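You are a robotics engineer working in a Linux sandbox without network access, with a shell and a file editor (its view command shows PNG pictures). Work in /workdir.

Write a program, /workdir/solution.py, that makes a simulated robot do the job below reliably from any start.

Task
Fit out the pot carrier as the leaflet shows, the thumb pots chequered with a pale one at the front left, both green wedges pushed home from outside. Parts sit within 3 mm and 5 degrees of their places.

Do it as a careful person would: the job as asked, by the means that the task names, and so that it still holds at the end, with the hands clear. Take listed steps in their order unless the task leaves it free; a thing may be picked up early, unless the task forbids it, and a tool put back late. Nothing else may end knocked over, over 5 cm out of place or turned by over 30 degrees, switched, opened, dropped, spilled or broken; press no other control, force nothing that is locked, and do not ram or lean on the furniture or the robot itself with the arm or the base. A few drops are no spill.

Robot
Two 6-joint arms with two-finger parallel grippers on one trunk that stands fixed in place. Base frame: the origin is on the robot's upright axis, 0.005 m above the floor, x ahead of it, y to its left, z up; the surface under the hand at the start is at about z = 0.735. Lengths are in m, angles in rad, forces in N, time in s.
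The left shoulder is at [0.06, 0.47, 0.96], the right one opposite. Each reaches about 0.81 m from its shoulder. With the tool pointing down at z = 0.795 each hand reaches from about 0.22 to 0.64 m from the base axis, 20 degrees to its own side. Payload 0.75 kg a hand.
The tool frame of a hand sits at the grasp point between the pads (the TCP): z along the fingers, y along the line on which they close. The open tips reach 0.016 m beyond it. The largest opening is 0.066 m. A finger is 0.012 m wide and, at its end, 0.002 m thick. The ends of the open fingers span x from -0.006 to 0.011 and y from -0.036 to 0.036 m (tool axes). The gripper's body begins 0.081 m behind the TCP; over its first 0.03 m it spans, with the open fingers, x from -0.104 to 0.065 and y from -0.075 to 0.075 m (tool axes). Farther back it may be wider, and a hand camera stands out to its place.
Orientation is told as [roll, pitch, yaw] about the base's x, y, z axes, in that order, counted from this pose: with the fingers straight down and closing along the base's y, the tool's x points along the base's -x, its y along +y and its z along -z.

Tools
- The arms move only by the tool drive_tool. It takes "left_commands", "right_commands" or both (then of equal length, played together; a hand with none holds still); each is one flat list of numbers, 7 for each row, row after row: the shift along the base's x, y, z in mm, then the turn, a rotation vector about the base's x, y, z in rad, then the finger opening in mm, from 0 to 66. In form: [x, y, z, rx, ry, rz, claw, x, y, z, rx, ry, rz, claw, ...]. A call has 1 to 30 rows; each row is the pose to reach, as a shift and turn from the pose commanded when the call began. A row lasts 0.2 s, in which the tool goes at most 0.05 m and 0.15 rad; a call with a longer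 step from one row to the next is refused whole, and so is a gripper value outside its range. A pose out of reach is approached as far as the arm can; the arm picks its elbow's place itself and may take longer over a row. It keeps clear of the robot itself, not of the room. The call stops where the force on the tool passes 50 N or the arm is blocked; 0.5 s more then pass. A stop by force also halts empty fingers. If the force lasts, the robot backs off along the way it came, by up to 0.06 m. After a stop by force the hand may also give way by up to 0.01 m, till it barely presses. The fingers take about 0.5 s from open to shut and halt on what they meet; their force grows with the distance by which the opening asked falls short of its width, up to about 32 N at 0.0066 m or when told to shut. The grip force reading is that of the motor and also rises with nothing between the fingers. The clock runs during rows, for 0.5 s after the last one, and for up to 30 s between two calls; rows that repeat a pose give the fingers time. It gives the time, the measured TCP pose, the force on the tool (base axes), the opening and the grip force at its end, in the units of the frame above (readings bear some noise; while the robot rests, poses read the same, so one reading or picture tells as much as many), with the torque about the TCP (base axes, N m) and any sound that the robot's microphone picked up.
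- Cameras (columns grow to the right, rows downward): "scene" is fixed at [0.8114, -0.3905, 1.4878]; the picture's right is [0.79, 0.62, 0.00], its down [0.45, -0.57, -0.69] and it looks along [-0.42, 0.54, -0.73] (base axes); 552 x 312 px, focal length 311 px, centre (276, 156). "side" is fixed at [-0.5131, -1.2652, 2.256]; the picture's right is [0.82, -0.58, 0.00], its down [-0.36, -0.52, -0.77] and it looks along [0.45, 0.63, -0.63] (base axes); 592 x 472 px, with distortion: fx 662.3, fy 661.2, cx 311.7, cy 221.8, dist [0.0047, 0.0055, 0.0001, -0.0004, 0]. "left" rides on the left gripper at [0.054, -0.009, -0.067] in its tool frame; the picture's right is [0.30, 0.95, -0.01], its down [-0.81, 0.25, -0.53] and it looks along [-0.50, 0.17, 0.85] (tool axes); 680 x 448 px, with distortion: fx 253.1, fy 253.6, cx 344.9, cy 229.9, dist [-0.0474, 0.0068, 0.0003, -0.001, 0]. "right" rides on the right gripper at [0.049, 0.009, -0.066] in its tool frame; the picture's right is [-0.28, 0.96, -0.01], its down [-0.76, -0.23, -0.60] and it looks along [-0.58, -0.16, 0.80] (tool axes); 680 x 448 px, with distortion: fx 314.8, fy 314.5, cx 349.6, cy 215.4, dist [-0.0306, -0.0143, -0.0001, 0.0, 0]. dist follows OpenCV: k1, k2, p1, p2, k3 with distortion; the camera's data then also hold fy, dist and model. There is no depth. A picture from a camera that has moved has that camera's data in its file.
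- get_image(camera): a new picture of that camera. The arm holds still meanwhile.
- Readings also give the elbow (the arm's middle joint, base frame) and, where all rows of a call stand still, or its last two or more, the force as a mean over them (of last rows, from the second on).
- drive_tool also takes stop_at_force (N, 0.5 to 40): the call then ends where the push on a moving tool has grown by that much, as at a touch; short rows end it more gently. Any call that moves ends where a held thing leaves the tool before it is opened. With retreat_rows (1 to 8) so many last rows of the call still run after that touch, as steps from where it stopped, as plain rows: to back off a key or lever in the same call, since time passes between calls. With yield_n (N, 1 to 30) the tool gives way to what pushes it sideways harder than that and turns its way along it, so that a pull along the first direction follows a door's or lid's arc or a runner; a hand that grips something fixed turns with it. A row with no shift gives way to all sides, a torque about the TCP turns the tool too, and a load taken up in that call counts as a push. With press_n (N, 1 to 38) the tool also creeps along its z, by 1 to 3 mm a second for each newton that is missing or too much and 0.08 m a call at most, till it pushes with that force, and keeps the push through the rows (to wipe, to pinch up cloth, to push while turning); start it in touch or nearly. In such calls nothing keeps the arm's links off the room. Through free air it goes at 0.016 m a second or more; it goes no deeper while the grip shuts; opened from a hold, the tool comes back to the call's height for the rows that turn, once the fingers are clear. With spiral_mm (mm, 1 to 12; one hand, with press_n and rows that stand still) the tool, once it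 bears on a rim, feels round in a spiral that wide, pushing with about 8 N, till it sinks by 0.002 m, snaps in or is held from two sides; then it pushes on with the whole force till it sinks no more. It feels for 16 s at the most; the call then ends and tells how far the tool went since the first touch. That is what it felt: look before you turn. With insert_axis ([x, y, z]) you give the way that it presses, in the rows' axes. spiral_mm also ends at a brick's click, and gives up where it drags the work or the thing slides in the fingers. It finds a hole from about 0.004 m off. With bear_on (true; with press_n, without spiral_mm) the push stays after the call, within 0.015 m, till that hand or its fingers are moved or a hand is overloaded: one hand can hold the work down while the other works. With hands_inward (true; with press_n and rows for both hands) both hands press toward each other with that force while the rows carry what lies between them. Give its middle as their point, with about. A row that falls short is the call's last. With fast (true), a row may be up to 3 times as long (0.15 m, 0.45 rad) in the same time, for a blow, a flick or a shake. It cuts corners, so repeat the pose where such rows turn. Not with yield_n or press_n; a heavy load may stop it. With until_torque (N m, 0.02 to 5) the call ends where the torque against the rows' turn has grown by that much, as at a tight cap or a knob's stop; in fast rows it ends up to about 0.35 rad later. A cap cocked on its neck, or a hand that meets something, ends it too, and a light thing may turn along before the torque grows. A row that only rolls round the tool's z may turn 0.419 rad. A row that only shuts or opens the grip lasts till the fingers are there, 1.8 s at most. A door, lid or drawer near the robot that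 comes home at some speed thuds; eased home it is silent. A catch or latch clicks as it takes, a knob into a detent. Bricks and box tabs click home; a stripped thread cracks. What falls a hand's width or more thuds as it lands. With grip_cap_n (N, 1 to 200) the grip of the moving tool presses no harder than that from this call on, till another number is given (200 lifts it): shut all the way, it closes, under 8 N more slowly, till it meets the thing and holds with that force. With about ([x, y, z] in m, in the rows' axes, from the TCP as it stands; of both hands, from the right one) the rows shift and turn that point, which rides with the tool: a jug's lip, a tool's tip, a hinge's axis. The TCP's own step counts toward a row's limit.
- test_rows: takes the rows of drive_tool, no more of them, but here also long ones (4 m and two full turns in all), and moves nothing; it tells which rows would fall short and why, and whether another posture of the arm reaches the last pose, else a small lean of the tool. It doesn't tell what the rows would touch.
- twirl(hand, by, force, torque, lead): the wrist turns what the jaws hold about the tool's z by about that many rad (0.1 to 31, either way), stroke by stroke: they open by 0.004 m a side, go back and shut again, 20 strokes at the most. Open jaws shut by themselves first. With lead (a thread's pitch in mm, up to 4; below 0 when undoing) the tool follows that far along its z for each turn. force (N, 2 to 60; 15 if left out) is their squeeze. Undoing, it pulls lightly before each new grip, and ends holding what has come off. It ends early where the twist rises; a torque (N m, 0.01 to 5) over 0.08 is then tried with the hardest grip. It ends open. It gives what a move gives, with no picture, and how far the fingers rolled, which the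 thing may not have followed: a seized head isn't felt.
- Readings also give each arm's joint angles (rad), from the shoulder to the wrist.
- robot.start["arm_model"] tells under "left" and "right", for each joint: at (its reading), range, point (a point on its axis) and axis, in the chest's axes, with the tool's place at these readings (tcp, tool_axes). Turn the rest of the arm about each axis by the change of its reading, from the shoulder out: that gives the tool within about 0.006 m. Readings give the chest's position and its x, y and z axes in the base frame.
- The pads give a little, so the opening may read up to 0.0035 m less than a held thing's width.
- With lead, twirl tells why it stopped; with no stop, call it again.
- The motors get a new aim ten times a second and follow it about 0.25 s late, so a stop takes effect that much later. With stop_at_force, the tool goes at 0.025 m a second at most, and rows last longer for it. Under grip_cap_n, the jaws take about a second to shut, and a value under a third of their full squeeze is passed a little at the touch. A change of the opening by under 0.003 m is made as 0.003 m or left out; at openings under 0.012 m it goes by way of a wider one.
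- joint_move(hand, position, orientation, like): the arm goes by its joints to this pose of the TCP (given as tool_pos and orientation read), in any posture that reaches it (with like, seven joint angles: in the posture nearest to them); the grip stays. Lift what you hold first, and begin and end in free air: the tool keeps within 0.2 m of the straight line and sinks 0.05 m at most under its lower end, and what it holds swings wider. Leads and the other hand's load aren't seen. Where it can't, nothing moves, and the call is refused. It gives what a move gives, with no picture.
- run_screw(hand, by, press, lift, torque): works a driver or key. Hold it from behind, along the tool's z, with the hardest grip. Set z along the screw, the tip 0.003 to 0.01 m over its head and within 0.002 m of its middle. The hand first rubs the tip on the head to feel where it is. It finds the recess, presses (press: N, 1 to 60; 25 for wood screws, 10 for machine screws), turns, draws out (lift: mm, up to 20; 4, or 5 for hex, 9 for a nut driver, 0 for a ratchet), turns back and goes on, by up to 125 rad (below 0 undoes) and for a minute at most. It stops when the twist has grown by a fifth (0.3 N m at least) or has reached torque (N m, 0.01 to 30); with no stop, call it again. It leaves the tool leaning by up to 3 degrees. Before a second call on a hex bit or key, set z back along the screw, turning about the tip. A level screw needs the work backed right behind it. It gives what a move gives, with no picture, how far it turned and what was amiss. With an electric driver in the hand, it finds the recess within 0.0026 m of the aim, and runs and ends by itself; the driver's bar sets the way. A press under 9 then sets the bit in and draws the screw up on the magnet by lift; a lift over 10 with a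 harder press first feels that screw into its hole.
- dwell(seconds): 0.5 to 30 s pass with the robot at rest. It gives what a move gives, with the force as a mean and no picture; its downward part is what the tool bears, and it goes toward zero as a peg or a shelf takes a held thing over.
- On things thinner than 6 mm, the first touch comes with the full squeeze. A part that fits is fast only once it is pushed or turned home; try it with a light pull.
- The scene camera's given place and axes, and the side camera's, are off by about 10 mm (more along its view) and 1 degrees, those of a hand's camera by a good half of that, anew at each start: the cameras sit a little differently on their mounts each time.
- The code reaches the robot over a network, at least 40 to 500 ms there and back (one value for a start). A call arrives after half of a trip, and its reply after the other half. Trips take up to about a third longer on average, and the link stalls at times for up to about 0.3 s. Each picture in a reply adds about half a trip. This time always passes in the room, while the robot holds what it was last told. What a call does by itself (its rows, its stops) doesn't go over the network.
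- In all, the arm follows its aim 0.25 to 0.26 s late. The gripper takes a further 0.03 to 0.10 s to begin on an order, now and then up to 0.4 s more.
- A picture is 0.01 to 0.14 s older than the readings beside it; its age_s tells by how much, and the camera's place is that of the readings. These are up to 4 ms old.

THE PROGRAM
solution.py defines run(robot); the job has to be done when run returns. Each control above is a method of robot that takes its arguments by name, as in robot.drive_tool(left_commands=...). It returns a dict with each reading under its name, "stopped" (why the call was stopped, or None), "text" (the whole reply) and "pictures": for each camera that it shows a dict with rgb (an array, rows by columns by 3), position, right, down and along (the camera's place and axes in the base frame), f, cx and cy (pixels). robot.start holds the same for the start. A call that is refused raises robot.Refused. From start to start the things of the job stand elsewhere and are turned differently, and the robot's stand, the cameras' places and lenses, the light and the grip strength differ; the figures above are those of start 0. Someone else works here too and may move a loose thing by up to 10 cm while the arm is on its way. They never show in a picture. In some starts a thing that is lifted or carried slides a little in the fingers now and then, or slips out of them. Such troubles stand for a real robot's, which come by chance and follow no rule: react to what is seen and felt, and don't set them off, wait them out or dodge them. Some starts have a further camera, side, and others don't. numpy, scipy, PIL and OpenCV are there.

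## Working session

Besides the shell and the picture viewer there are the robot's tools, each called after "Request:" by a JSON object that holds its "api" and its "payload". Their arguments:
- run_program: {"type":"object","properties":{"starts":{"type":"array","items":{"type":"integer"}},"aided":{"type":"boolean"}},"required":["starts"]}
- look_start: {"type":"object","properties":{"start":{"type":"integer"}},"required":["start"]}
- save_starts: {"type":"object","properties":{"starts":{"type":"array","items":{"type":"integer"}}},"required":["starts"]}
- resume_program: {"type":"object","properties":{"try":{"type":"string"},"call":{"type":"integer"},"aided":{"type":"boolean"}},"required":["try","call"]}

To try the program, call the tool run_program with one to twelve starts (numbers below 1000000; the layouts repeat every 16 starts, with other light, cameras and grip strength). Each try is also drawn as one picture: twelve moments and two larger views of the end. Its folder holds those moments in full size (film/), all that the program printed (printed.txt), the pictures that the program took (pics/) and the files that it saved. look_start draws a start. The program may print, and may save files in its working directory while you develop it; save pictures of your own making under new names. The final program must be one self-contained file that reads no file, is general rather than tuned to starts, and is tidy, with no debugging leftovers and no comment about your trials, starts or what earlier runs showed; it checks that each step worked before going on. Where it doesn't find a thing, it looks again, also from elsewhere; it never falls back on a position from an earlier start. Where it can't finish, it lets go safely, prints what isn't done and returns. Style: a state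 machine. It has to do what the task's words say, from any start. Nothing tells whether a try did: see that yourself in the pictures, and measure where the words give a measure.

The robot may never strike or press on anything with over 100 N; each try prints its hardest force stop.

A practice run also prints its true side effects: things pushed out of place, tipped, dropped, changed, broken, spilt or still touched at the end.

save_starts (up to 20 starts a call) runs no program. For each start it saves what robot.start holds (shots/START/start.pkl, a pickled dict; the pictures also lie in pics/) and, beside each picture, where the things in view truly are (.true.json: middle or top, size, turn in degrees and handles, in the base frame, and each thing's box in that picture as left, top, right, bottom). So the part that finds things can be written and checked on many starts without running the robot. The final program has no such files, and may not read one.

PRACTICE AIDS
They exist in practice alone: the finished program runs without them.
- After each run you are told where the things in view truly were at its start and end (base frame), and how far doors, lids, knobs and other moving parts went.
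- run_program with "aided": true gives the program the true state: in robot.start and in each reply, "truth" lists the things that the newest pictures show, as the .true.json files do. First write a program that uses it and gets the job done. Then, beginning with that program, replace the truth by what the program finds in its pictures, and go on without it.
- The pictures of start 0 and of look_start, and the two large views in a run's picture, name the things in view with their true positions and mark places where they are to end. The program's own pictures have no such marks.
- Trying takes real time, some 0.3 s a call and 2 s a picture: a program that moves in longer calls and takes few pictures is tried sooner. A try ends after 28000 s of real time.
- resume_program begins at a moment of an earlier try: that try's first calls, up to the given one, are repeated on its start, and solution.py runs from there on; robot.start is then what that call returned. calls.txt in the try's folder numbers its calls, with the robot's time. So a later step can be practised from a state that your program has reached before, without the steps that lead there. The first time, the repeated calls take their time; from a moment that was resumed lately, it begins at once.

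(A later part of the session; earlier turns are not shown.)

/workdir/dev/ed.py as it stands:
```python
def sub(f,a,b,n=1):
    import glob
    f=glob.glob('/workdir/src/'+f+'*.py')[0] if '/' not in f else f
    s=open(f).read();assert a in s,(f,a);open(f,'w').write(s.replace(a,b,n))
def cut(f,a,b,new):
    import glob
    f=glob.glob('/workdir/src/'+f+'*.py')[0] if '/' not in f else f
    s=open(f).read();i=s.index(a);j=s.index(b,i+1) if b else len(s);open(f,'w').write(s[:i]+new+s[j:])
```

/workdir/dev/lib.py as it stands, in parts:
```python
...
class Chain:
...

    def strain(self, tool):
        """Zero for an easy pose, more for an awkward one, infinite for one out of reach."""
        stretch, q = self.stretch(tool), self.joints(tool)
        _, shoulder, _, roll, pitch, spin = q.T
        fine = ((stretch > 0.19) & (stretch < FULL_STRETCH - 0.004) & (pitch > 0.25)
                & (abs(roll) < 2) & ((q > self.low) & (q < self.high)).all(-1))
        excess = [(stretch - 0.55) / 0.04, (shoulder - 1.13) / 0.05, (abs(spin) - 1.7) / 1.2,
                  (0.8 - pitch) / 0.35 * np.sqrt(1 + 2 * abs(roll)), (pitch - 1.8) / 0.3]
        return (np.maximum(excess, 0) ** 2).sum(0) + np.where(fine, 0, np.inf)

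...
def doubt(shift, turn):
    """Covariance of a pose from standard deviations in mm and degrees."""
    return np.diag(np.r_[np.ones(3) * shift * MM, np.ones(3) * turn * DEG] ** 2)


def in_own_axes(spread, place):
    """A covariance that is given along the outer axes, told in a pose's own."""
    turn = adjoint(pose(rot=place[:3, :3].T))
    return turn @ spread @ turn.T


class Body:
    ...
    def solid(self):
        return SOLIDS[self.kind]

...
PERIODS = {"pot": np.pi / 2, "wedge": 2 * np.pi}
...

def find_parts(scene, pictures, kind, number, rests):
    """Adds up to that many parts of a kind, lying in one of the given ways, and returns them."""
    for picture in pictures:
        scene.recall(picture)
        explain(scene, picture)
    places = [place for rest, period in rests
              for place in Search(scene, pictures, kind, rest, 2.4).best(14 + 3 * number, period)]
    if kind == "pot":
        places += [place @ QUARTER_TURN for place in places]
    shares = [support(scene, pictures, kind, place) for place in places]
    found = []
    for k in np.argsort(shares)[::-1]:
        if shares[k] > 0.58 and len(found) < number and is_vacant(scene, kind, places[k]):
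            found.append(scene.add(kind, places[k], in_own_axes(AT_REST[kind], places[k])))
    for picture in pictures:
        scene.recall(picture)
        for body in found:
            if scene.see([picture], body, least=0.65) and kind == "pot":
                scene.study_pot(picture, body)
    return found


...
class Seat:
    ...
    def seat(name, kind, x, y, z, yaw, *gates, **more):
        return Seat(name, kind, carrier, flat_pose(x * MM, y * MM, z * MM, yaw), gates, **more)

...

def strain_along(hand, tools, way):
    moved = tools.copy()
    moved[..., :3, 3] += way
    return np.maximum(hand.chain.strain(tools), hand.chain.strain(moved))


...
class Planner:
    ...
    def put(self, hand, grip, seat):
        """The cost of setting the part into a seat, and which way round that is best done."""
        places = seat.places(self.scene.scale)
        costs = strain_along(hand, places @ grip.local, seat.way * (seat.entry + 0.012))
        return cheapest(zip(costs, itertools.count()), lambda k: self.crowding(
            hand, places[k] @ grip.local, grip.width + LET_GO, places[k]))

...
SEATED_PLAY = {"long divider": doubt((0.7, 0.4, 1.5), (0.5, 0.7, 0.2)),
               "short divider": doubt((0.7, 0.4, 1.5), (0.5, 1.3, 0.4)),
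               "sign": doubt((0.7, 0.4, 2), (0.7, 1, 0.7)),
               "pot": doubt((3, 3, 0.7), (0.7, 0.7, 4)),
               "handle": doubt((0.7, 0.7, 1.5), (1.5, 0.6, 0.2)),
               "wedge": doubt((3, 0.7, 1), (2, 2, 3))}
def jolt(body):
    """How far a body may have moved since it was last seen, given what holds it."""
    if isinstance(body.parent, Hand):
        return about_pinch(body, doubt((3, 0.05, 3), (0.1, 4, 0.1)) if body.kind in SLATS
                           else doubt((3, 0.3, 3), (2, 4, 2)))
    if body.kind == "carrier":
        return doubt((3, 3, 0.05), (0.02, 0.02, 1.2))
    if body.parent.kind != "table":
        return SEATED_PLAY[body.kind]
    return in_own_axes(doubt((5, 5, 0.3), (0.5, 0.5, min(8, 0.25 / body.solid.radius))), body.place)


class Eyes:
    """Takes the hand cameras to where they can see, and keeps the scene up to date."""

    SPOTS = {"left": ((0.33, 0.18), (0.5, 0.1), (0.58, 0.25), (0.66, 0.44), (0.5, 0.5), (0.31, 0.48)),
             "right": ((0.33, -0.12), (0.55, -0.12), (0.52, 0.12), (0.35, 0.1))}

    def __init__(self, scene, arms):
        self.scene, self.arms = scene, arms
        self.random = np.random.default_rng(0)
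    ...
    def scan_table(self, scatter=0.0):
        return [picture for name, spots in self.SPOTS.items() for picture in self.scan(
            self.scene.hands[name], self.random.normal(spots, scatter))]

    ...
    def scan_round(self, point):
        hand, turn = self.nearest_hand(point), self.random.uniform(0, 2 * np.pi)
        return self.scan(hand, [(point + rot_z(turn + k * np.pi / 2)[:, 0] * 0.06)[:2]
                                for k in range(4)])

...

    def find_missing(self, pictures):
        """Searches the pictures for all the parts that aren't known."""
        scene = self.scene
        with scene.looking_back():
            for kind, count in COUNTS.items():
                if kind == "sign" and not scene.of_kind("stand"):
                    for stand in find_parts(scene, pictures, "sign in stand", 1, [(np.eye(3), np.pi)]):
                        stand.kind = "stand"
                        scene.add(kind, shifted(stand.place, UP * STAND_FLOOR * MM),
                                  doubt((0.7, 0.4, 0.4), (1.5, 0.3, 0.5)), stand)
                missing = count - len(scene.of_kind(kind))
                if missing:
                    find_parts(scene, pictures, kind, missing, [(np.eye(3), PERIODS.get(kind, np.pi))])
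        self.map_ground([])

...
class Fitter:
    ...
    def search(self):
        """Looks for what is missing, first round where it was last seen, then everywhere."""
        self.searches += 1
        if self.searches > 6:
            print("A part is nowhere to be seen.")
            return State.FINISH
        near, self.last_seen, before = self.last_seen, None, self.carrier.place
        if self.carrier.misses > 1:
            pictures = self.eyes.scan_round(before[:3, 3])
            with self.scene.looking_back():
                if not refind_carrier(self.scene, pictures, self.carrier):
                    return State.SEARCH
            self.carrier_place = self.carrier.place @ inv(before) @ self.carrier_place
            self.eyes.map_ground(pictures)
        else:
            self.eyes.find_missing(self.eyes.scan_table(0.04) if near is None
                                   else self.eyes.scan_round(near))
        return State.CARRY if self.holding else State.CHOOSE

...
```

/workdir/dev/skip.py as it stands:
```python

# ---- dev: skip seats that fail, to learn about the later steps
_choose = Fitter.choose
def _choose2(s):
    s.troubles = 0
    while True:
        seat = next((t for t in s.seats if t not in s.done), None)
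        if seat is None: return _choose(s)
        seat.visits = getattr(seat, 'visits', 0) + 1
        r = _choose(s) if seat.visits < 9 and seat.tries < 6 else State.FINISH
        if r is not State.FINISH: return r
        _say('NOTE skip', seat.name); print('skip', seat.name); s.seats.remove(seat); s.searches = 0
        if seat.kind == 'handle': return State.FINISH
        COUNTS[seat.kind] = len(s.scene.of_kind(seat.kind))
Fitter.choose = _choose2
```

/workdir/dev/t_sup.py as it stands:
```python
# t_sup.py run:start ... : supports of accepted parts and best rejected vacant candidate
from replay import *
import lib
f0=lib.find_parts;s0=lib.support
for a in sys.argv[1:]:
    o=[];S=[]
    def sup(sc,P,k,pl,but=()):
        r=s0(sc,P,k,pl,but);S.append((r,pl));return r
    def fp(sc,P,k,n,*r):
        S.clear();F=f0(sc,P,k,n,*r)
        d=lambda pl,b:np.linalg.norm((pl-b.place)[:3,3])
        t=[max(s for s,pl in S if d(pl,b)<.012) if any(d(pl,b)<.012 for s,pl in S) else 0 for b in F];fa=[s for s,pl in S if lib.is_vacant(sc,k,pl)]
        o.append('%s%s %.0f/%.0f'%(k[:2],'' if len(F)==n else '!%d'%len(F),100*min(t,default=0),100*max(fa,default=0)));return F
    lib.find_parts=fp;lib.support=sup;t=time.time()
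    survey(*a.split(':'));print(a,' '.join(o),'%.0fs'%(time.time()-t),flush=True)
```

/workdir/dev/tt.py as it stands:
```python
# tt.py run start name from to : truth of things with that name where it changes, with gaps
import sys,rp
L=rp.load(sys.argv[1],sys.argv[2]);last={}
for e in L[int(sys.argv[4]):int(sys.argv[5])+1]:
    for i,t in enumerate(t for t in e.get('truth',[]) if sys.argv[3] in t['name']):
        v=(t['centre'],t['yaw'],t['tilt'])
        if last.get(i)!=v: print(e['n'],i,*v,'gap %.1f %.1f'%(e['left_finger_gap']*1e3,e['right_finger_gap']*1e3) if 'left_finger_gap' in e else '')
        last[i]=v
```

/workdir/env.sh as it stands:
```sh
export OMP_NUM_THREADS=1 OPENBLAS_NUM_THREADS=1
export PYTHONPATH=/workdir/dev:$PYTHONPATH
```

```bash
cd /workdir && cat src/d_world.py
```

```text
# ---------------------------------------------------------------- what is known of the scene

def doubt(shift, turn):
    """Covariance of a pose from standard deviations in mm and degrees."""
    return np.diag(np.r_[np.ones(3) * shift * MM, np.ones(3) * turn * DEG] ** 2)


def in_own_axes(spread, place):
    """A covariance that is given along the outer axes, told in a pose's own."""
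    turn = adjoint(pose(rot=place[:3, :3].T))
    return turn @ spread @ turn.T


class Body:
    """A thing whose pose is kept relative to what it rests on or is held by."""

    def __init__(self, kind, parent, local, slots):
        self.kind, self.parent, self.local, self.slots = kind, parent, local, slots
        self.sightings = self.misses = 0
        self.seen, self.fits = None, []
        self.shades, self.keyhole_vote, self.failed_holds = [], 0.0, []

    @property
    def solid(self):
        return SOLIDS[self.kind]

    @property
    def place(self):
        return self.local if self.parent is None else self.parent.place @ self.local

    def motion(self, size):
        """How the body moves in the base frame with each number of the filter's state."""
        out = np.zeros((6, size)) if self.parent is None else self.parent.motion(size)
        out[:, self.slots] += adjoint(self.place)
        return out

    def correct(self, change):
        self.local = nudged(self.local, change[self.slots])


def told_camera(data):
    u, _, vt = np.linalg.svd(np.array([data["right"], data["down"], data["along"]]).T)
    return pose(data["position"], u @ vt)


class Hand:
    """Where a hand truly is: its readings, put right by the errors found so far."""

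    ERRORS = np.r_[0.015, 0.015, 0.015, 0.04, 0.04, 0.04, np.full(7, 0.008),
                   np.full(3, 0.001), 0.003, 0.003]
    DRIFT = doubt(0.7, 0.12)
    NOISE = doubt(0.2, 0.06)

    def __init__(self, start, name, scene):
        self.name, self.chain = name, Chain(start, name)
        self.gap = start[name + "_finger_gap"]
        self.read = read_pose(start, name)
        self.q = self.chain.joints(self.read)
        self.told_mount = inv(self.read) @ told_camera(start["pictures"][name])
        self.lens = Lens(start["pictures"][name])
        self.errors, self.drift, self.noise = np.zeros(len(self.ERRORS)), np.zeros(6), np.zeros(6)
        self.error_slots = scene.grow(np.diag(self.ERRORS ** 2))
        self.drift_slots, self.noise_slots = scene.grow(self.DRIFT), scene.grow(self.NOISE)
        self.camera = Body("camera", self, self.told_mount, scene.grow(doubt((3.5, 3.5, 6), 0.45)))
        self.table_hue, self.calibrations = None, 0
        self.place = self.true_pose(self.read)

    def _joint_errors(self, q):
        """What each error adds to each joint: an offset, and sag under the links' weight."""
        axes, _, tool = self.chain.links(q)
        upper, fore = np.sin(q[1] + UPPER_BEND), np.sin(q[1] + q[2])
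        hand = axes @ np.array([-tool[1, 2], tool[0, 2], 0])
        sag = np.zeros((6, 7))
        sag[1, :3], sag[2, 3:5] = (upper, fore, hand[1]), (fore, hand[2])
        sag[3, 5], sag[4, 6] = hand[3], hand[4]
        return np.c_[np.eye(6), sag]

    def true_pose(self, read):
        q, foot = self.chain.joints(read), pose(self.chain.shoulder)
        bent = self.chain.tool(q + self._joint_errors(q) @ self.errors[:13])
        tool = bent @ inv(self.chain.tool(q)) @ read
        return nudged(nudged(foot, np.r_[self.errors[13:], 0]) @ inv(foot) @ tool,
                      self.drift + self.noise)

    def reading_for(self, place):
        """What the arm reads when the tool truly is at this pose."""
        read = place
        for _ in range(4):
            read = read @ inv(self.true_pose(read)) @ place
        return read

    def motion(self, size):
        axes, points, _ = self.chain.links(self.q)
        screws = np.c_[np.cross(points, axes), axes].T
        out = np.zeros((6, size))
        out[:, self.error_slots] = np.c_[screws @ self._joint_errors(self.q),
                                         adjoint(pose(self.chain.shoulder))[:, :5]]
        out[:, self.drift_slots] = out[:, self.noise_slots] = adjoint(self.place)
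        return out

    def correct(self, change):
        self.errors = self.errors + change[self.error_slots]
        self.drift = self.drift + change[self.drift_slots]
        self.noise = self.noise + change[self.noise_slots]
        self.camera.correct(change)
        self.place = self.true_pose(self.read)

    def shapes(self):
        return self.chain.shapes(self.place, self.gap)


def with_scale(spread, scale_doubt):
    out = np.pad(spread, (0, 1))
    out[6, 6] = scale_doubt ** 2
    return out


MODEL_DOUBT = with_scale(doubt(0.1, 0.04), 0.001)
SETTLING = with_scale(doubt(0.4, 0.3), 0.005)
EDGE_ON = 0.22


def mean_of(fits, value, spare):
    """The mean over the points of several fits, with some spare points that count nought."""
    return sum(value(fit) * fit.count for fit in fits) / (sum(fit.count for fit in fits) + spare)


def worth(fits):
    return mean_of(fits, lambda fit: fit.share + fit.snug, 10)


class Scene:
    """A Kalman filter over the parts' poses, their common scale and the arms' errors."""

    def __init__(self, start):
        self.spread = np.zeros((0, 0))
        self.scale, self.scale_slot = 0.965, self.grow(np.eye(1) * 0.03 ** 2)
        self.hands = {name: Hand(start, name, self) for name in HANDS}
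        self.table = Body("table", None, pose((0, 0, 0.74)), self.grow(doubt((0, 0, 8), 0)))
        self.own_width = self.hands["left"].chain.shoulder[1] + 0.1
        self.ground = Ground(self.own_width)
        self.trunk = Shape(TRUNK, pose(start["chest position"]))
        self.bodies = []
        self.spare_slots = []

    @property
    def table_z(self):
        return self.table.local[2, 3]

    def grow(self, spread):
        old, more = len(self.spread), len(spread)
        self.spread = np.pad(self.spread, (0, more))
        self.spread[old:, old:] = spread
        return slice(old, old + more)

    def _fade(self, slots, keep, fresh):
        self.spread[slots] *= keep
        self.spread[:, slots] *= keep
        self.spread[slots, slots] += (1 - keep ** 2) * fresh

    def of_kind(self, kind):
        return [b for b in self.bodies if b.kind == kind]

    def held_by(self, hand):
        return next((b for b in self.bodies if b.parent is hand), None)

    def other_hand(self, hand):
        return next(h for h in self.hands.values() if h is not hand)

    def shape(self, body, place=None):
        return Shape(body.solid, body.place if place is None else place, self.scale)

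    def shapes(self, but=()):
        return [self.shape(b) for b in self.bodies if b not in but]

    def add(self, kind, place, spread, parent=None):
        slots = self.spare_slots.pop() if self.spare_slots else self.grow(spread)
        self.bodies.append(Body(kind, None, place, slots))
        self.put(self.bodies[-1], parent or self.table, place, spread)
        return self.bodies[-1]

    def remove(self, body):
        if body in self.bodies:
            self.bodies.remove(body)
            self.spare_slots.append(body.slots)

    def put(self, body, parent, place, spread):
        """The body now goes with this parent, at about this pose."""
        body.parent, body.local, body.misses = parent, inv(parent.place) @ place, 0
        self._fade(body.slots, 0, spread)

    def loosen(self, body, spread):
        self.spread[body.slots, body.slots] += spread

    def turn(self, body, by):
        """Gives a body other axes, where its shape lets it be taken either way."""
        carry = adjoint(inv(by))
        body.local = body.local @ by
        self.spread[body.slots] = carry @ self.spread[body.slots]
        self.spread[:, body.slots] = self.spread[:, body.slots] @ carry.T

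    def set_reading(self, hand, read):
        way = offset(hand.read, read)
        gone = np.linalg.norm(way[:3]) / 0.4 + np.linalg.norm(way[3:]) / 1.5
        slow, quick = np.exp(-gone), np.exp(-20 * gone)
        self._fade(hand.drift_slots, slow, hand.DRIFT)
        self._fade(hand.noise_slots, quick, hand.NOISE)
        hand.drift, hand.noise = hand.drift * slow, hand.noise * quick
        hand.read, hand.q = read, hand.chain.joints(read)
        hand.place = hand.true_pose(read)

    def _rows(self, body, other):
        """How the state moves the body, in its own axes, against the other."""
        size = len(self.spread)
        rows = np.zeros((7, size))
        rows[:6] = adjoint(inv(body.place)) @ (body.motion(size) - other.motion(size))
        rows[6, self.scale_slot] = body.kind in SOLIDS
        return rows

    def doubt_between(self, body, other):
        rows = self._rows(body, other)
        return rows @ self.spread @ rows.T

    def absorb(self, body, camera, fit):
        rows = self._rows(body, camera)
        shared = self.spread @ rows.T
        gain = shared @ np.linalg.inv(np.eye(7) + fit.information @ (rows @ shared + MODEL_DOUBT))
        change = gain @ fit.pull
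        self.spread -= gain @ fit.information @ shared.T
        self.spread = (self.spread + self.spread.T) / 2
        self.scale += change[self.scale_slot][0]
        for thing in [self.table, *self.hands.values(), *self.bodies]:
            thing.correct(change)

    def take_in(self, hand, data):
        """Makes a Picture of a camera's data; these also tell where the arm reads itself."""
        self.set_reading(hand, told_camera(data) @ inv(hand.told_mount))
        picture = Picture(data, hand.table_hue)
        picture.hand, picture.read, picture.gap = hand, hand.read, hand.gap
        picture.camera, picture.other_arm = hand.camera.place, self.other_hand(hand).shapes()
        return picture

    def screens(self, picture, but=()):
        """What may hide things in a picture, in the camera's axes, each with a margin."""
        back = inv(picture.camera)
        fingers = finger_shapes(inv(picture.hand.camera.local), picture.gap)
        arm = zip(picture.other_arm, (1.5 * MM, 1.5 * MM, 4 * MM, 10 * MM))
        return ([(finger, 0.6 * MM) for finger in fingers]
                + [(Shape(s.solid, back @ s.place), margin) for s, margin in arm]
                + [(self.shape(b, back @ b.place), 0.0) for b in self.bodies if b not in but])

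    @contextlib.contextmanager
    def looking_back(self):
        """For work on earlier pictures; the hands' readings are put back afterwards."""
        readings = {hand: hand.read for hand in self.hands.values()}
        yield
        for hand, read in readings.items():
            self.set_reading(hand, read)

    @contextlib.contextmanager
    def supposing(self, body, place):
        local, body.local = body.local, inv(body.parent.place) @ place
        yield
        body.local = local

    def recall(self, picture):
        """Goes back to the posture in which a picture was taken."""
        self.set_reading(picture.hand, picture.read)
        picture.camera = picture.hand.camera.place

    def edge_fit(self, picture, kind, place, but=(), usable=None):
        """Seen edge on, the sign's faces act as mirrors, and only its top can be told."""
        if kind == "sign" and abs(unit((picture.camera - place)[:3, 3]) @ place[:3, 1]) < EDGE_ON:
            kind = "sign's top"
        return EdgeFit(picture, SOLIDS[kind], inv(picture.camera) @ place, self.scale,
                       self.screens(picture, but), usable)

    def see_fingers(self, picture):
        """Finds how the camera sits on its hand from the fingers in its picture."""
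        hand = picture.hand
        solid = finger_ends(hand.gap)
        fingers = self.add("fingers", hand.place, doubt(0.15, 0.15), hand)
        fit = EdgeFit(picture, solid, inv(hand.camera.local), 1.0,
                      usable=solid.points[:, 2] > solid.low[2] + 0.5 * MM)
        fit.solve(self.doubt_between(fingers, hand.camera))
        if fit.share > 0.45:
            self.absorb(fingers, hand.camera, fit)
        self.remove(fingers)
        picture.camera = hand.camera.place
        return fit

    def _fit(self, picture, body, step=np.zeros(7), more=0.0):
        fit = self.edge_fit(picture, body.kind, nudged(body.place, step[:6]), [body])
        return fit.solve(self.doubt_between(body, picture.hand.camera) + more)

    def _fit_as_moved(self, body, more, least):
        """A fit at another pose that all the pictures bear out clearly better, or None."""
        best, most = None, worth(body.fits) + 0.04
        for picture in (fit.picture for fit in body.fits):
            moved = self._fit(picture, body, more=more)
            if moved.share > least + 0.08 + 10 / moved.count:
                left = 4 * np.linalg.inv(moved.information + moved.stiffness)
                fits = [moved] + [self._fit(fit.picture, body, moved.step, left)
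                                  for fit in body.fits if fit.picture is not picture]
                value = (worth(fits) - 10 / sum(fit.count for fit in fits)
                         - 0.006 * moved.step @ moved.stiffness @ moved.step)
                if value > most:
                    best, most = moved, value
        return best

    def see(self, pictures, body, more=None, least=0.55):
        """Fits a known body: True if it is there, False if not, None if it can't be told.

        With more, a covariance, it is also sought as if it had been moved by about that much.
        """
        body.fits = [fit for fit in (self._fit(p, body) for p in pictures) if fit.count >= 25]
        if not body.fits:
            return None
        fits = body.fits
        if more is not None and min(fit.share for fit in fits) < 0.96:
            moved = self._fit_as_moved(body, np.pad(more, (0, 1)), least)
            if moved:
                self.loosen(body, more)
                fits[:] = [moved] + [fit for fit in fits if fit.picture is not moved.picture]
        fresh = True
        for k, picture in enumerate([fit.picture for fit in fits]):
            fits[k] = fits[k] if fresh else self._fit(picture, body)
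            if fits[k].share > least + 5 / (fits[k].count + 1):
                self.absorb(body, picture.hand.camera, fits[k])
                body.sightings, fresh = body.sightings + 1, False
                for each in pictures:
                    each.camera = each.hand.camera.place
        return bool(not fresh and mean_of(fits, lambda fit: fit.share, 0) > least)

    def study_pot(self, picture, pot):
        """Notes how pale a pot is, and whether it fits better a quarter turn round."""
        as_is, turned = (self.edge_fit(picture, "pot", pot.place @ by, [pot]).solve(SETTLING)
                         for by in (np.eye(4), QUARTER_TURN))
        if as_is.share > 0.6 and as_is.count > 60:
            within = (pot.solid.points - pot.solid.outward * 2 * MM)[as_is.chosen]
            pot.shades.append(picture.paleness(apply(pot.place, within * self.scale)))
            pot.keyhole_vote += as_is.count * (as_is.snug - turned.snug)
            if pot.keyhole_vote < 0:
                self.turn(pot, QUARTER_TURN)
                pot.keyhole_vote *= -1
```

```bash
cd /workdir && . env.sh && python3 - <<'E'
from ed import *
cut('h_','''    if body.parent.kind != "table":''','''class Eyes''','''    if body.kind == "stand":
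        return doubt(0.5, 0.1)
    if body.parent.kind == "stand":
        return doubt((0.7, 0.5, 0.4), (0.3, 0.3, 0.5))
    if body.parent.kind == "carrier":
        return SEATED_PLAY[body.kind]
    return in_own_axes(doubt((5, 5, 0.3), (0.15, 0.15, min(8, 0.25 / body.solid.radius))), body.place)


''')
sub('h_','''    def find_missing(self, pictures):
        """Searches the pictures for all the parts that aren't known."""
        scene = self.scene
''','''    def find_missing(self, pictures, earlier_searches=0):
        """Searches the pictures for all the parts that aren't known, less strictly each time."""
        scene, least = self.scene, 0.72 - 0.02 * earlier_searches
''')
sub('h_','''find_parts(scene, pictures, "sign in stand", 1, [(np.eye(3), np.pi)]):''','''find_parts(scene, pictures, "sign in stand", 1, least):''')
sub('h_','''find_parts(scene, pictures, kind, missing, [(np.eye(3), PERIODS.get(kind, np.pi))])''','''find_parts(scene, pictures, kind, missing, least)''')
sub('e_se','''def find_parts(scene, pictures, kind, number, rests):
    """Adds up to that many parts of a kind, lying in one of the given ways, and returns them."""
''','''def find_parts(scene, pictures, kind, number, least):
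    """Adds up to that many parts of a kind that show this least share of edges; returns them."""
    rests = [(np.eye(3), PERIODS.get(kind, np.pi))]
''')
sub('e_se','shares[k] > 0.58','shares[k] > least')
sub('i_','''            self.eyes.find_missing(self.eyes.scan_table(0.04) if near is None
                                   else self.eyes.scan_round(near))''','''            self.eyes.find_missing(self.eyes.scan_table(0.04) if near is None
                                   else self.eyes.scan_round(near), self.searches - 1)''')
sub('b_','''    def strain(self, tool):''','''    def strain(self, tool, spare=0.0):''')
sub('b_','FULL_STRETCH - 0.004) &','FULL_STRETCH - 0.004 + spare) &')
sub('g_','def strain_along(hand, tools, way):','def strain_along(hand, tools, way, spare=0.0):')
sub('g_','hand.chain.strain(tools), hand.chain.strain(moved))','hand.chain.strain(tools, spare), hand.chain.strain(moved, spare))')
sub('g_','seat.way * (seat.entry + 0.012))','seat.way * (seat.entry + 0.012), self.spare)')
E
python3 dev/build.py && python3 dev/t_sup.py 18:41 && python3 dev/t_plan.py 9 && python3 dev/build.py dev/hooks.py dev/skip.py dev/rec.py
```

```text
18:41 ha 94/0 lo 88/45 po 73/45 sh 94/63 si 85/51 we 83/46 20s
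# 9 60s  lo:L1/20 sh:L0/10 sh:L3/20 sh:L2/30 si:L0/0 L2/55 R4/0>L1/20 R5/30>L0/30 *L11/0[-0.  6.]>R5/20>L2/20 L4/20 L6/20 R7/10>L4/10 R17/50s20>L4/20 ha:L5/10 we:L2/0 we:?L7/-30
```

Request:
{"api": "run_program", "payload": {"starts": [48,50,51,52,53,54,55,60], "aided": true}}

```text
start 48: the program ran to its end; ended at 1434 s after 917 calls; force stops 0; side effects: none; picture: runs/019_start48/film.png
truly, at the start (base frame, m): pot carrier middle [0.472, 0.152, 0.812], turned -90.0 degrees; long divider middle [0.451, 0.384, 0.754], turned 1.0 degrees; black sign middle [0.284, 0.447, 0.766], turned -89.0 degrees; short divider middle [0.332, 0.482, 0.75], turned 118.0 degrees; short divider middle [0.634, 0.538, 0.75], turned -79.0 degrees; short divider middle [0.595, 0.262, 0.75], turned -81.0 degrees; pale thumb pot middle [0.291, -0.017, 0.769], turned -68.0 degrees; dark thumb pot middle [0.57, -0.071, 0.769], turned -164.0 degrees; dark thumb pot middle [0.403, -0.127, 0.769], turned -84.0 degrees; pale thumb pot middle [0.407, -0.048, 0.769], turned -67.0 degrees; pale thumb pot middle [0.475, -0.122, 0.769], turned -89.0 degrees; dark thumb pot middle [0.474, -0.028, 0.769], turned -89.0 degrees; dark thumb pot middle [0.61, -0.156, 0.769], turned -42.0 degrees; pale thumb pot middle [0.318, -0.135, 0.769], turned 77.0 degrees; carrier handle middle [0.359, 0.172, 0.741], turned -86.0 degrees; locking wedge middle [0.291, 0.239, 0.739], turned -98.0 degrees
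truly, at the end (base frame, m): pot carrier middle [0.474, 0.142, 0.812], turned -89.0 degrees; long divider middle [0.478, 0.142, 0.758], turned -90.0 degrees; black sign middle [0.41, 0.141, 0.77], turned -89.0 degrees; short divider middle [0.479, 0.142, 0.758], turned 1.0 degrees; short divider middle [0.479, 0.081, 0.758], turned -179.0 degrees; short divider middle [0.478, 0.202, 0.758], turned 1.0 degrees; pale thumb pot middle [0.447, 0.233, 0.776], turned 90.0 degrees; dark thumb pot middle [0.448, 0.052, 0.776], turned -90.0 degrees; dark thumb pot middle [0.508, 0.233, 0.776], turned 90.0 degrees; pale thumb pot middle [0.508, 0.173, 0.776], turned 90.0 degrees; pale thumb pot middle [0.511, 0.051, 0.776], turned -90.0 degrees; dark thumb pot middle [0.448, 0.171, 0.776], turned -90.0 degrees; dark thumb pot middle [0.51, 0.112, 0.776], turned 90.0 degrees; pale thumb pot middle [0.448, 0.111, 0.776], turned 90.0 degrees; carrier handle middle [0.479, 0.142, 0.863], turned -90.0 degrees; locking wedge middle [0.479, 0.011, 0.873], turned 91.0 degrees
The pot carrier is fitted out.
calls 917 wall 1672 robot 1481 cpu 149

start 50: the program ran to its end; ended at 1230 s after 778 calls; force stops 0; side effects: none; picture: runs/019_start50/film.png
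truly, at the start (base frame, m): pot carrier middle [0.471, 0.221, 0.825], turned -118.0 degrees; long divider middle [0.45, 0.425, 0.767], turned -7.0 degrees; black sign middle [0.294, 0.512, 0.78], turned -97.0 degrees; short divider middle [0.393, 0.476, 0.766], turned 176.0 degrees; short divider middle [0.615, 0.488, 0.763], turned -145.0 degrees; short divider middle [0.381, 0.587, 0.763], turned 114.0 degrees; pale thumb pot middle [0.554, -0.124, 0.782], turned -104.0 degrees; dark thumb pot middle [0.244, -0.094, 0.782], turned -140.0 degrees; dark thumb pot middle [0.347, -0.032, 0.782], turned -96.0 degrees; pale thumb pot middle [0.327, -0.11, 0.782], turned 168.0 degrees; pale thumb pot middle [0.409, -0.037, 0.782], turned -98.0 degrees; dark thumb pot middle [0.351, 0.036, 0.782], turned -110.0 degrees; dark thumb pot middle [0.246, 0.006, 0.782], turned -74.0 degrees; pale thumb pot middle [0.517, 0.051, 0.782], turned -83.0 degrees; carrier handle middle [0.325, 0.226, 0.754], turned -99.0 degrees; locking wedge middle [0.267, 0.285, 0.753], turned -94.0 degrees
truly, at the end (base frame, m): pot carrier middle [0.468, 0.221, 0.825], turned -116.0 degrees; long divider middle [0.472, 0.218, 0.771], turned 64.0 degrees; black sign middle [0.411, 0.248, 0.784], turned 64.0 degrees; short divider middle [0.499, 0.272, 0.771], turned 154.0 degrees; short divider middle [0.473, 0.218, 0.771], turned 154.0 degrees; short divider middle [0.445, 0.163, 0.771], turned 154.0 degrees; pale thumb pot middle [0.46, 0.123, 0.79], turned -116.0 degrees; dark thumb pot middle [0.404, 0.15, 0.79], turned -117.0 degrees; dark thumb pot middle [0.54, 0.287, 0.79], turned 64.0 degrees; pale thumb pot middle [0.514, 0.232, 0.79], turned -116.0 degrees; pale thumb pot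 middle [0.485, 0.314, 0.79], turned 63.0 degrees; dark thumb pot middle [0.488, 0.177, 0.79], turned 64.0 degrees; dark thumb pot middle [0.458, 0.258, 0.79], turned -116.0 degrees; pale thumb pot middle [0.431, 0.204, 0.79], turned 64.0 degrees; carrier handle middle [0.472, 0.218, 0.877], turned 64.0 degrees; locking wedge middle [0.415, 0.099, 0.887], turned 64.0 degrees
enter: the sign won't go in
carry: the handle has slid in the fingers
The pot carrier is fitted out.
calls 778 wall 1489 robot 1305 cpu 133

start 51: the program ran to its end; ended at 940 s after 438 calls; force stops 0; side effects: none; picture: runs/019_start51/film.png
truly, at the start (base frame, m): pot carrier middle [0.5, 0.206, 0.815], turned 77.0 degrees; long divider middle [0.456, 0.4, 0.756], turned -7.0 degrees; black sign middle [0.3, 0.487, 0.769], turned -97.0 degrees; short divider middle [0.461, 0.445, 0.756], turned -7.0 degrees; short divider middle [0.532, 0.526, 0.752], turned -95.0 degrees; short divider middle [0.348, 0.59, 0.752], turned 60.0 degrees; pale thumb pot middle [0.278, -0.003, 0.771], turned -102.0 degrees; dark thumb pot middle [0.242, -0.129, 0.771], turned -70.0 degrees; dark thumb pot middle [0.354, -0.117, 0.771], turned 132.0 degrees; pale thumb pot middle [0.52, -0.094, 0.771], turned -116.0 degrees; pale thumb pot middle [0.416, 0.02, 0.771], turned -85.0 degrees; dark thumb pot middle [0.438, -0.108, 0.771], turned -112.0 degrees; dark thumb pot middle [0.354, -0.018, 0.771], turned -102.0 degrees; pale thumb pot middle [0.515, -0.178, 0.771], turned -109.0 degrees; carrier handle middle [0.356, 0.206, 0.743], turned -107.0 degrees; locking wedge middle [0.289, 0.331, 0.741], turned -84.0 degrees
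truly, at the end (base frame, m): pot carrier middle [0.503, 0.2, 0.815], turned 78.0 degrees; long divider middle [0.498, 0.2, 0.76], turned -102.0 degrees; black sign middle [0.567, 0.187, 0.773], turned 79.0 degrees; short divider middle [0.499, 0.2, 0.76], turned -12.0 degrees; short divider middle [0.486, 0.14, 0.76], turned -12.0 degrees; short divider middle [0.511, 0.261, 0.76], turned -12.0 degrees; pale thumb pot middle [0.271, 0.03, 0.762], turned -60.0 degrees; dark thumb pot middle [0.242, -0.129, 0.771], turned -70.0 degrees; dark thumb pot middle [0.354, -0.117, 0.771], turned 132.0 degrees; pale thumb pot middle [0.52, -0.094, 0.771], turned -116.0 degrees; pale thumb pot middle [0.416, 0.02, 0.771], turned -85.0 degrees; dark thumb pot middle [0.438, -0.108, 0.771], turned -112.0 degrees; dark thumb pot middle [0.354, -0.018, 0.771], turned -102.0 degrees; pale thumb pot middle [0.515, -0.178, 0.771], turned -109.0 degrees; carrier handle middle [0.356, 0.206, 0.743], turned -107.0 degrees; locking wedge middle [0.289, 0.331, 0.741], turned -84.0 degrees
carry: the left arm was stopped on its way
recover: the pot is not in the fingers
A part is nowhere to be seen.
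Not done: pale pot 1 at the front, pale pot 2 at the back, pale pot 3 at the front, pale pot 4 at the back, dark pot 1 at the back, dark pot 2 at the front, dark pot 3 at the back, dark pot 4 at the front, handle, left wedge, right wedge
calls 438 wall 941 robot 798 cpu 101

start 52: the program ran to its end; ended at 1709 s after 970 calls; force stops 0; side effects: none; picture: runs/019_start52/film.png
truly, at the start (base frame, m): pot carrier middle [0.551, 0.156, 0.814], turned -109.0 degrees; long divider middle [0.582, 0.557, 0.754], turned 178.0 degrees; black sign middle [0.372, 0.46, 0.77], turned -94.0 degrees; short divider middle [0.53, 0.319, 0.754], turned -156.0 degrees; short divider middle [0.622, 0.376, 0.756], turned -3.0 degrees; short divider middle [0.429, 0.521, 0.754], turned 129.0 degrees; pale thumb pot middle [0.612, -0.134, 0.772], turned -80.0 degrees; dark thumb pot middle [0.444, -0.181, 0.772], turned -90.0 degrees; dark thumb pot middle [0.521, -0.075, 0.772], turned -106.0 degrees; pale thumb pot middle [0.461, -0.021, 0.772], turned -70.0 degrees; pale thumb pot middle [0.517, -0.155, 0.772], turned -108.0 degrees; dark thumb pot middle [0.369, -0.021, 0.772], turned -93.0 degrees; dark thumb pot middle [0.438, -0.111, 0.772], turned -77.0 degrees; pale thumb pot middle [0.62, -0.015, 0.772], turned -99.0 degrees; carrier handle middle [0.423, 0.201, 0.745], turned -100.0 degrees; locking wedge middle [0.359, 0.216, 0.744], turned 68.0 degrees
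truly, at the end (base frame, m): pot carrier middle [0.547, 0.172, 0.814], turned -93.0 degrees; long divider middle [0.551, 0.171, 0.762], turned 87.0 degrees; black sign middle [0.484, 0.175, 0.774], turned 87.0 degrees; short divider middle [0.551, 0.171, 0.762], turned 177.0 degrees; short divider middle [0.548, 0.112, 0.762], turned -3.0 degrees; short divider middle [0.555, 0.231, 0.762], turned -3.0 degrees; pale thumb pot middle [0.52, 0.145, 0.78], turned 87.0 degrees; dark thumb pot middle [0.579, 0.14, 0.78], turned 86.0 degrees; dark thumb pot middle [0.516, 0.085, 0.78], turned -93.0 degrees; pale thumb pot middle [0.584, 0.2, 0.78], turned 86.0 degrees; pale thumb pot middle [0.527, 0.262, 0.78], turned 86.0 degrees; dark thumb pot middle [0.587, 0.259, 0.78], turned 87.0 degrees; dark thumb pot middle [0.523, 0.203, 0.78], turned -94.0 degrees; pale thumb pot middle [0.577, 0.081, 0.78], turned -93.0 degrees; carrier handle middle [0.551, 0.172, 0.865], turned -93.0 degrees; locking wedge middle [0.544, 0.044, 0.875], turned 86.0 degrees
The pot carrier is fitted out.
calls 970 wall 1832 robot 1629 cpu 171

start 53: the program ran to its end; ended at 1453 s after 865 calls; force stops 0; side effects: none; picture: runs/019_start53/film.png
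truly, at the start (base frame, m): pot carrier middle [0.515, 0.149, 0.824], turned -98.0 degrees; long divider middle [0.512, 0.335, 0.765], turned -6.0 degrees; black sign middle [0.355, 0.418, 0.778], turned -96.0 degrees; short divider middle [0.609, 0.156, 0.761], turned -98.0 degrees; short divider middle [0.698, 0.359, 0.761], turned -115.0 degrees; short divider middle [0.546, 0.512, 0.761], turned 166.0 degrees; pale thumb pot middle [0.324, -0.107, 0.78], turned -98.0 degrees; dark thumb pot middle [0.572, -0.104, 0.78], turned -74.0 degrees; dark thumb pot middle [0.388, -0.176, 0.78], turned 62.0 degrees; pale thumb pot middle [0.4, -0.092, 0.78], turned -104.0 degrees; pale thumb pot middle [0.498, -0.059, 0.78], turned -127.0 degrees; dark thumb pot middle [0.504, -0.19, 0.78], turned -83.0 degrees; dark thumb pot middle [0.58, -0.208, 0.78], turned -123.0 degrees; pale thumb pot middle [0.398, -0.268, 0.78], turned -107.0 degrees; carrier handle middle [0.403, 0.132, 0.752], turned -95.0 degrees; locking wedge middle [0.319, 0.183, 0.75], turned -106.0 degrees
truly, at the end (base frame, m): pot carrier middle [0.508, 0.149, 0.824], turned -91.0 degrees; long divider middle [0.513, 0.148, 0.769], turned -91.0 degrees; black sign middle [0.443, 0.149, 0.782], turned -90.0 degrees; short divider middle [0.512, 0.086, 0.769], turned -1.0 degrees; short divider middle [0.513, 0.21, 0.769], turned 180.0 degrees; short divider middle [0.513, 0.148, 0.769], turned 179.0 degrees; pale thumb pot middle [0.482, 0.242, 0.788], turned 89.0 degrees; dark thumb pot middle [0.481, 0.056, 0.788], turned -91.0 degrees; dark thumb pot middle [0.481, 0.179, 0.788], turned -91.0 degrees; pale thumb pot middle [0.544, 0.179, 0.788], turned -91.0 degrees; pale thumb pot middle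 [0.543, 0.054, 0.788], turned 89.0 degrees; dark thumb pot middle [0.544, 0.242, 0.788], turned 90.0 degrees; dark thumb pot middle [0.543, 0.117, 0.788], turned -91.0 degrees; pale thumb pot middle [0.482, 0.118, 0.788], turned 89.0 degrees; carrier handle middle [0.512, 0.149, 0.877], turned 89.0 degrees; locking wedge middle [0.511, 0.014, 0.887], turned 88.0 degrees
grip: the pot has moved
approach: the pot is no longer where it was
The pot carrier is fitted out.
calls 865 wall 1617 robot 1420 cpu 155

start 54: the program ran to its end; ended at 1856 s after 1064 calls; force stops 0; side effects: none; picture: runs/019_start54/film.png
truly, at the start (base frame, m): pot carrier middle [0.563, 0.171, 0.82], turned -71.0 degrees; long divider middle [0.517, 0.353, 0.764], turned 0.0 degrees; black sign middle [0.352, 0.421, 0.776], turned -90.0 degrees; short divider middle [0.517, 0.398, 0.764], turned 0.0 degrees; short divider middle [0.517, 0.443, 0.764], turned 0.0 degrees; short divider middle [0.663, 0.475, 0.76], turned 110.0 degrees; pale thumb pot middle [0.508, -0.21, 0.778], turned -94.0 degrees; dark thumb pot middle [0.365, -0.069, 0.778], turned -102.0 degrees; dark thumb pot middle [0.54, -0.054, 0.778], turned -141.0 degrees; pale thumb pot middle [0.367, -0.157, 0.778], turned -85.0 degrees; pale thumb pot middle [0.432, -0.173, 0.778], turned -71.0 degrees; dark thumb pot middle [0.633, -0.025, 0.778], turned 88.0 degrees; dark thumb pot middle [0.623, -0.209, 0.778], turned -76.0 degrees; pale thumb pot middle [0.453, -0.073, 0.778], turned -86.0 degrees; carrier handle middle [0.402, 0.157, 0.751], turned -98.0 degrees; locking wedge middle [0.33, 0.149, 0.749], turned -118.0 degrees
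truly, at the end (base frame, m): pot carrier middle [0.553, 0.127, 0.82], turned -74.0 degrees; long divider middle [0.558, 0.128, 0.767], turned -74.0 degrees; black sign middle [0.493, 0.109, 0.78], turned 106.0 degrees; short divider middle [0.541, 0.184, 0.767], turned -164.0 degrees; short divider middle [0.557, 0.128, 0.767], turned -164.0 degrees; short divider middle [0.574, 0.071, 0.767], turned -163.0 degrees; pale thumb pot middle [0.539, 0.09, 0.786], turned 107.0 degrees; dark thumb pot middle [0.562, 0.222, 0.786], turned 107.0 degrees; dark thumb pot middle [0.595, 0.108, 0.786], turned -74.0 degrees; pale thumb pot middle [0.577, 0.165, 0.786], turned -74.0 degrees; pale thumb pot middle [0.612, 0.05, 0.786], turned -76.0 degrees; dark thumb pot middle [0.554, 0.034, 0.786], turned 107.0 degrees; dark thumb pot middle [0.521, 0.147, 0.786], turned 106.0 degrees; pale thumb pot middle [0.504, 0.203, 0.786], turned 104.0 degrees; carrier handle middle [0.557, 0.129, 0.87], turned 106.0 degrees; locking wedge middle [0.521, 0.252, 0.88], turned -73.0 degrees
skip right wedge
The pot carrier is fitted out.
calls 1064 wall 2116 robot 1897 cpu 183

start 55: the program ran to its end; ended at 1333 s after 859 calls; force stops 0; side effects: none; picture: runs/019_start55/film.png
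truly, at the start (base frame, m): pot carrier middle [0.48, 0.163, 0.818], turned -91.0 degrees; long divider middle [0.49, 0.371, 0.764], turned -4.0 degrees; black sign middle [0.33, 0.449, 0.775], turned -94.0 degrees; short divider middle [0.411, 0.469, 0.76], turned 93.0 degrees; short divider middle [0.357, 0.508, 0.76], turned -72.0 degrees; short divider middle [0.61, 0.336, 0.76], turned 15.0 degrees; pale thumb pot middle [0.526, -0.174, 0.777], turned -100.0 degrees; dark thumb pot middle [0.376, -0.027, 0.777], turned -72.0 degrees; dark thumb pot middle [0.308, -0.04, 0.777], turned -89.0 degrees; pale thumb pot middle [0.451, -0.021, 0.777], turned -5.0 degrees; pale thumb pot middle [0.448, -0.133, 0.777], turned -120.0 degrees; dark thumb pot middle [0.513, -0.003, 0.777], turned -82.0 degrees; dark thumb pot middle [0.313, -0.106, 0.777], turned 127.0 degrees; pale thumb pot middle [0.548, -0.08, 0.777], turned -118.0 degrees; carrier handle middle [0.381, 0.173, 0.751], turned -93.0 degrees; locking wedge middle [0.323, 0.165, 0.75], turned -93.0 degrees
truly, at the end (base frame, m): pot carrier middle [0.48, 0.16, 0.818], turned -87.0 degrees; long divider middle [0.485, 0.161, 0.767], turned -87.0 degrees; black sign middle [0.42, 0.156, 0.779], turned -86.0 degrees; short divider middle [0.482, 0.218, 0.767], turned -177.0 degrees; short divider middle [0.488, 0.103, 0.767], turned -177.0 degrees; short divider middle [0.485, 0.161, 0.767], turned 3.0 degrees; pale thumb pot middle [0.457, 0.13, 0.785], turned 93.0 degrees; dark thumb pot middle [0.514, 0.133, 0.785], turned -87.0 degrees; dark thumb pot middle [0.455, 0.187, 0.785], turned 93.0 degrees; pale thumb pot middle [0.451, 0.245, 0.785], turned 93.0 degrees; pale thumb pot middle [0.512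, 0.19, 0.785], turned -87.0 degrees; dark thumb pot middle [0.461, 0.073, 0.785], turned -87.0 degrees; dark thumb pot middle [0.509, 0.248, 0.785], turned -87.0 degrees; pale thumb pot middle [0.519, 0.076, 0.785], turned -87.0 degrees; carrier handle middle [0.485, 0.161, 0.867], turned -87.0 degrees; locking wedge middle [0.477, 0.286, 0.877], turned -87.0 degrees
enter: the arm doesn't hold the short divider steady
The pot carrier is fitted out.
calls 859 wall 1574 robot 1383 cpu 157

start 60: the program ran to its end; ended at 1320 s after 747 calls; force stops 0; side effects: none; picture: runs/019_start60/film.png
truly, at the start (base frame, m): pot carrier middle [0.451, 0.201, 0.827], turned -80.0 degrees; long divider middle [0.429, 0.41, 0.768], turned -1.0 degrees; black sign middle [0.266, 0.482, 0.781], turned -91.0 degrees; short divider middle [0.548, 0.467, 0.764], turned 138.0 degrees; short divider middle [0.32, 0.605, 0.764], turned 155.0 degrees; short divider middle [0.433, 0.545, 0.768], turned -1.0 degrees; pale thumb pot middle [0.44, -0.147, 0.784], turned -76.0 degrees; dark thumb pot middle [0.303, -0.026, 0.784], turned -147.0 degrees; dark thumb pot middle [0.448, 0.007, 0.784], turned -108.0 degrees; pale thumb pot middle [0.369, -0.02, 0.784], turned -81.0 degrees; pale thumb pot middle [0.376, -0.117, 0.784], turned 66.0 degrees; dark thumb pot middle [0.535, -0.048, 0.784], turned -103.0 degrees; dark thumb pot middle [0.664, -0.114, 0.784], turned -105.0 degrees; pale thumb pot middle [0.282, -0.139, 0.784], turned -161.0 degrees; carrier handle middle [0.325, 0.219, 0.755], turned -93.0 degrees; locking wedge middle [0.251, 0.282, 0.754], turned 68.0 degrees
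truly, at the end (base frame, m): pot carrier middle [0.45, 0.197, 0.827], turned -80.0 degrees; long divider middle [0.455, 0.198, 0.772], turned -80.0 degrees; black sign middle [0.386, 0.185, 0.785], turned 100.0 degrees; short divider middle [0.456, 0.198, 0.772], turned -170.0 degrees; short divider middle [0.466, 0.137, 0.772], turned 10.0 degrees; short divider middle [0.445, 0.258, 0.772], turned 10.0 degrees; pale thumb pot middle [0.501, 0.112, 0.791], turned -80.0 degrees; dark thumb pot middle [0.469, 0.294, 0.791], turned 100.0 degrees; dark thumb pot middle [0.421, 0.223, 0.791], turned 100.0 degrees; pale thumb pot middle [0.408, 0.284, 0.791], turned 99.0 degrees; pale thumb pot middle [0.43, 0.161, 0.791], turned 100.0 degrees; dark thumb pot middle [0.489, 0.173, 0.791], turned -80.0 degrees; dark thumb pot middle [0.44, 0.101, 0.791], turned -80.0 degrees; pale thumb pot middle [0.48, 0.234, 0.791], turned -80.0 degrees; carrier handle middle [0.455, 0.197, 0.88], turned -80.0 degrees; locking wedge middle [0.478, 0.066, 0.89], turned 100.0 degrees
enter: the wedge has slid in the fingers
The pot carrier is fitted out.
calls 747 wall 1471 robot 1310 cpu 123
```

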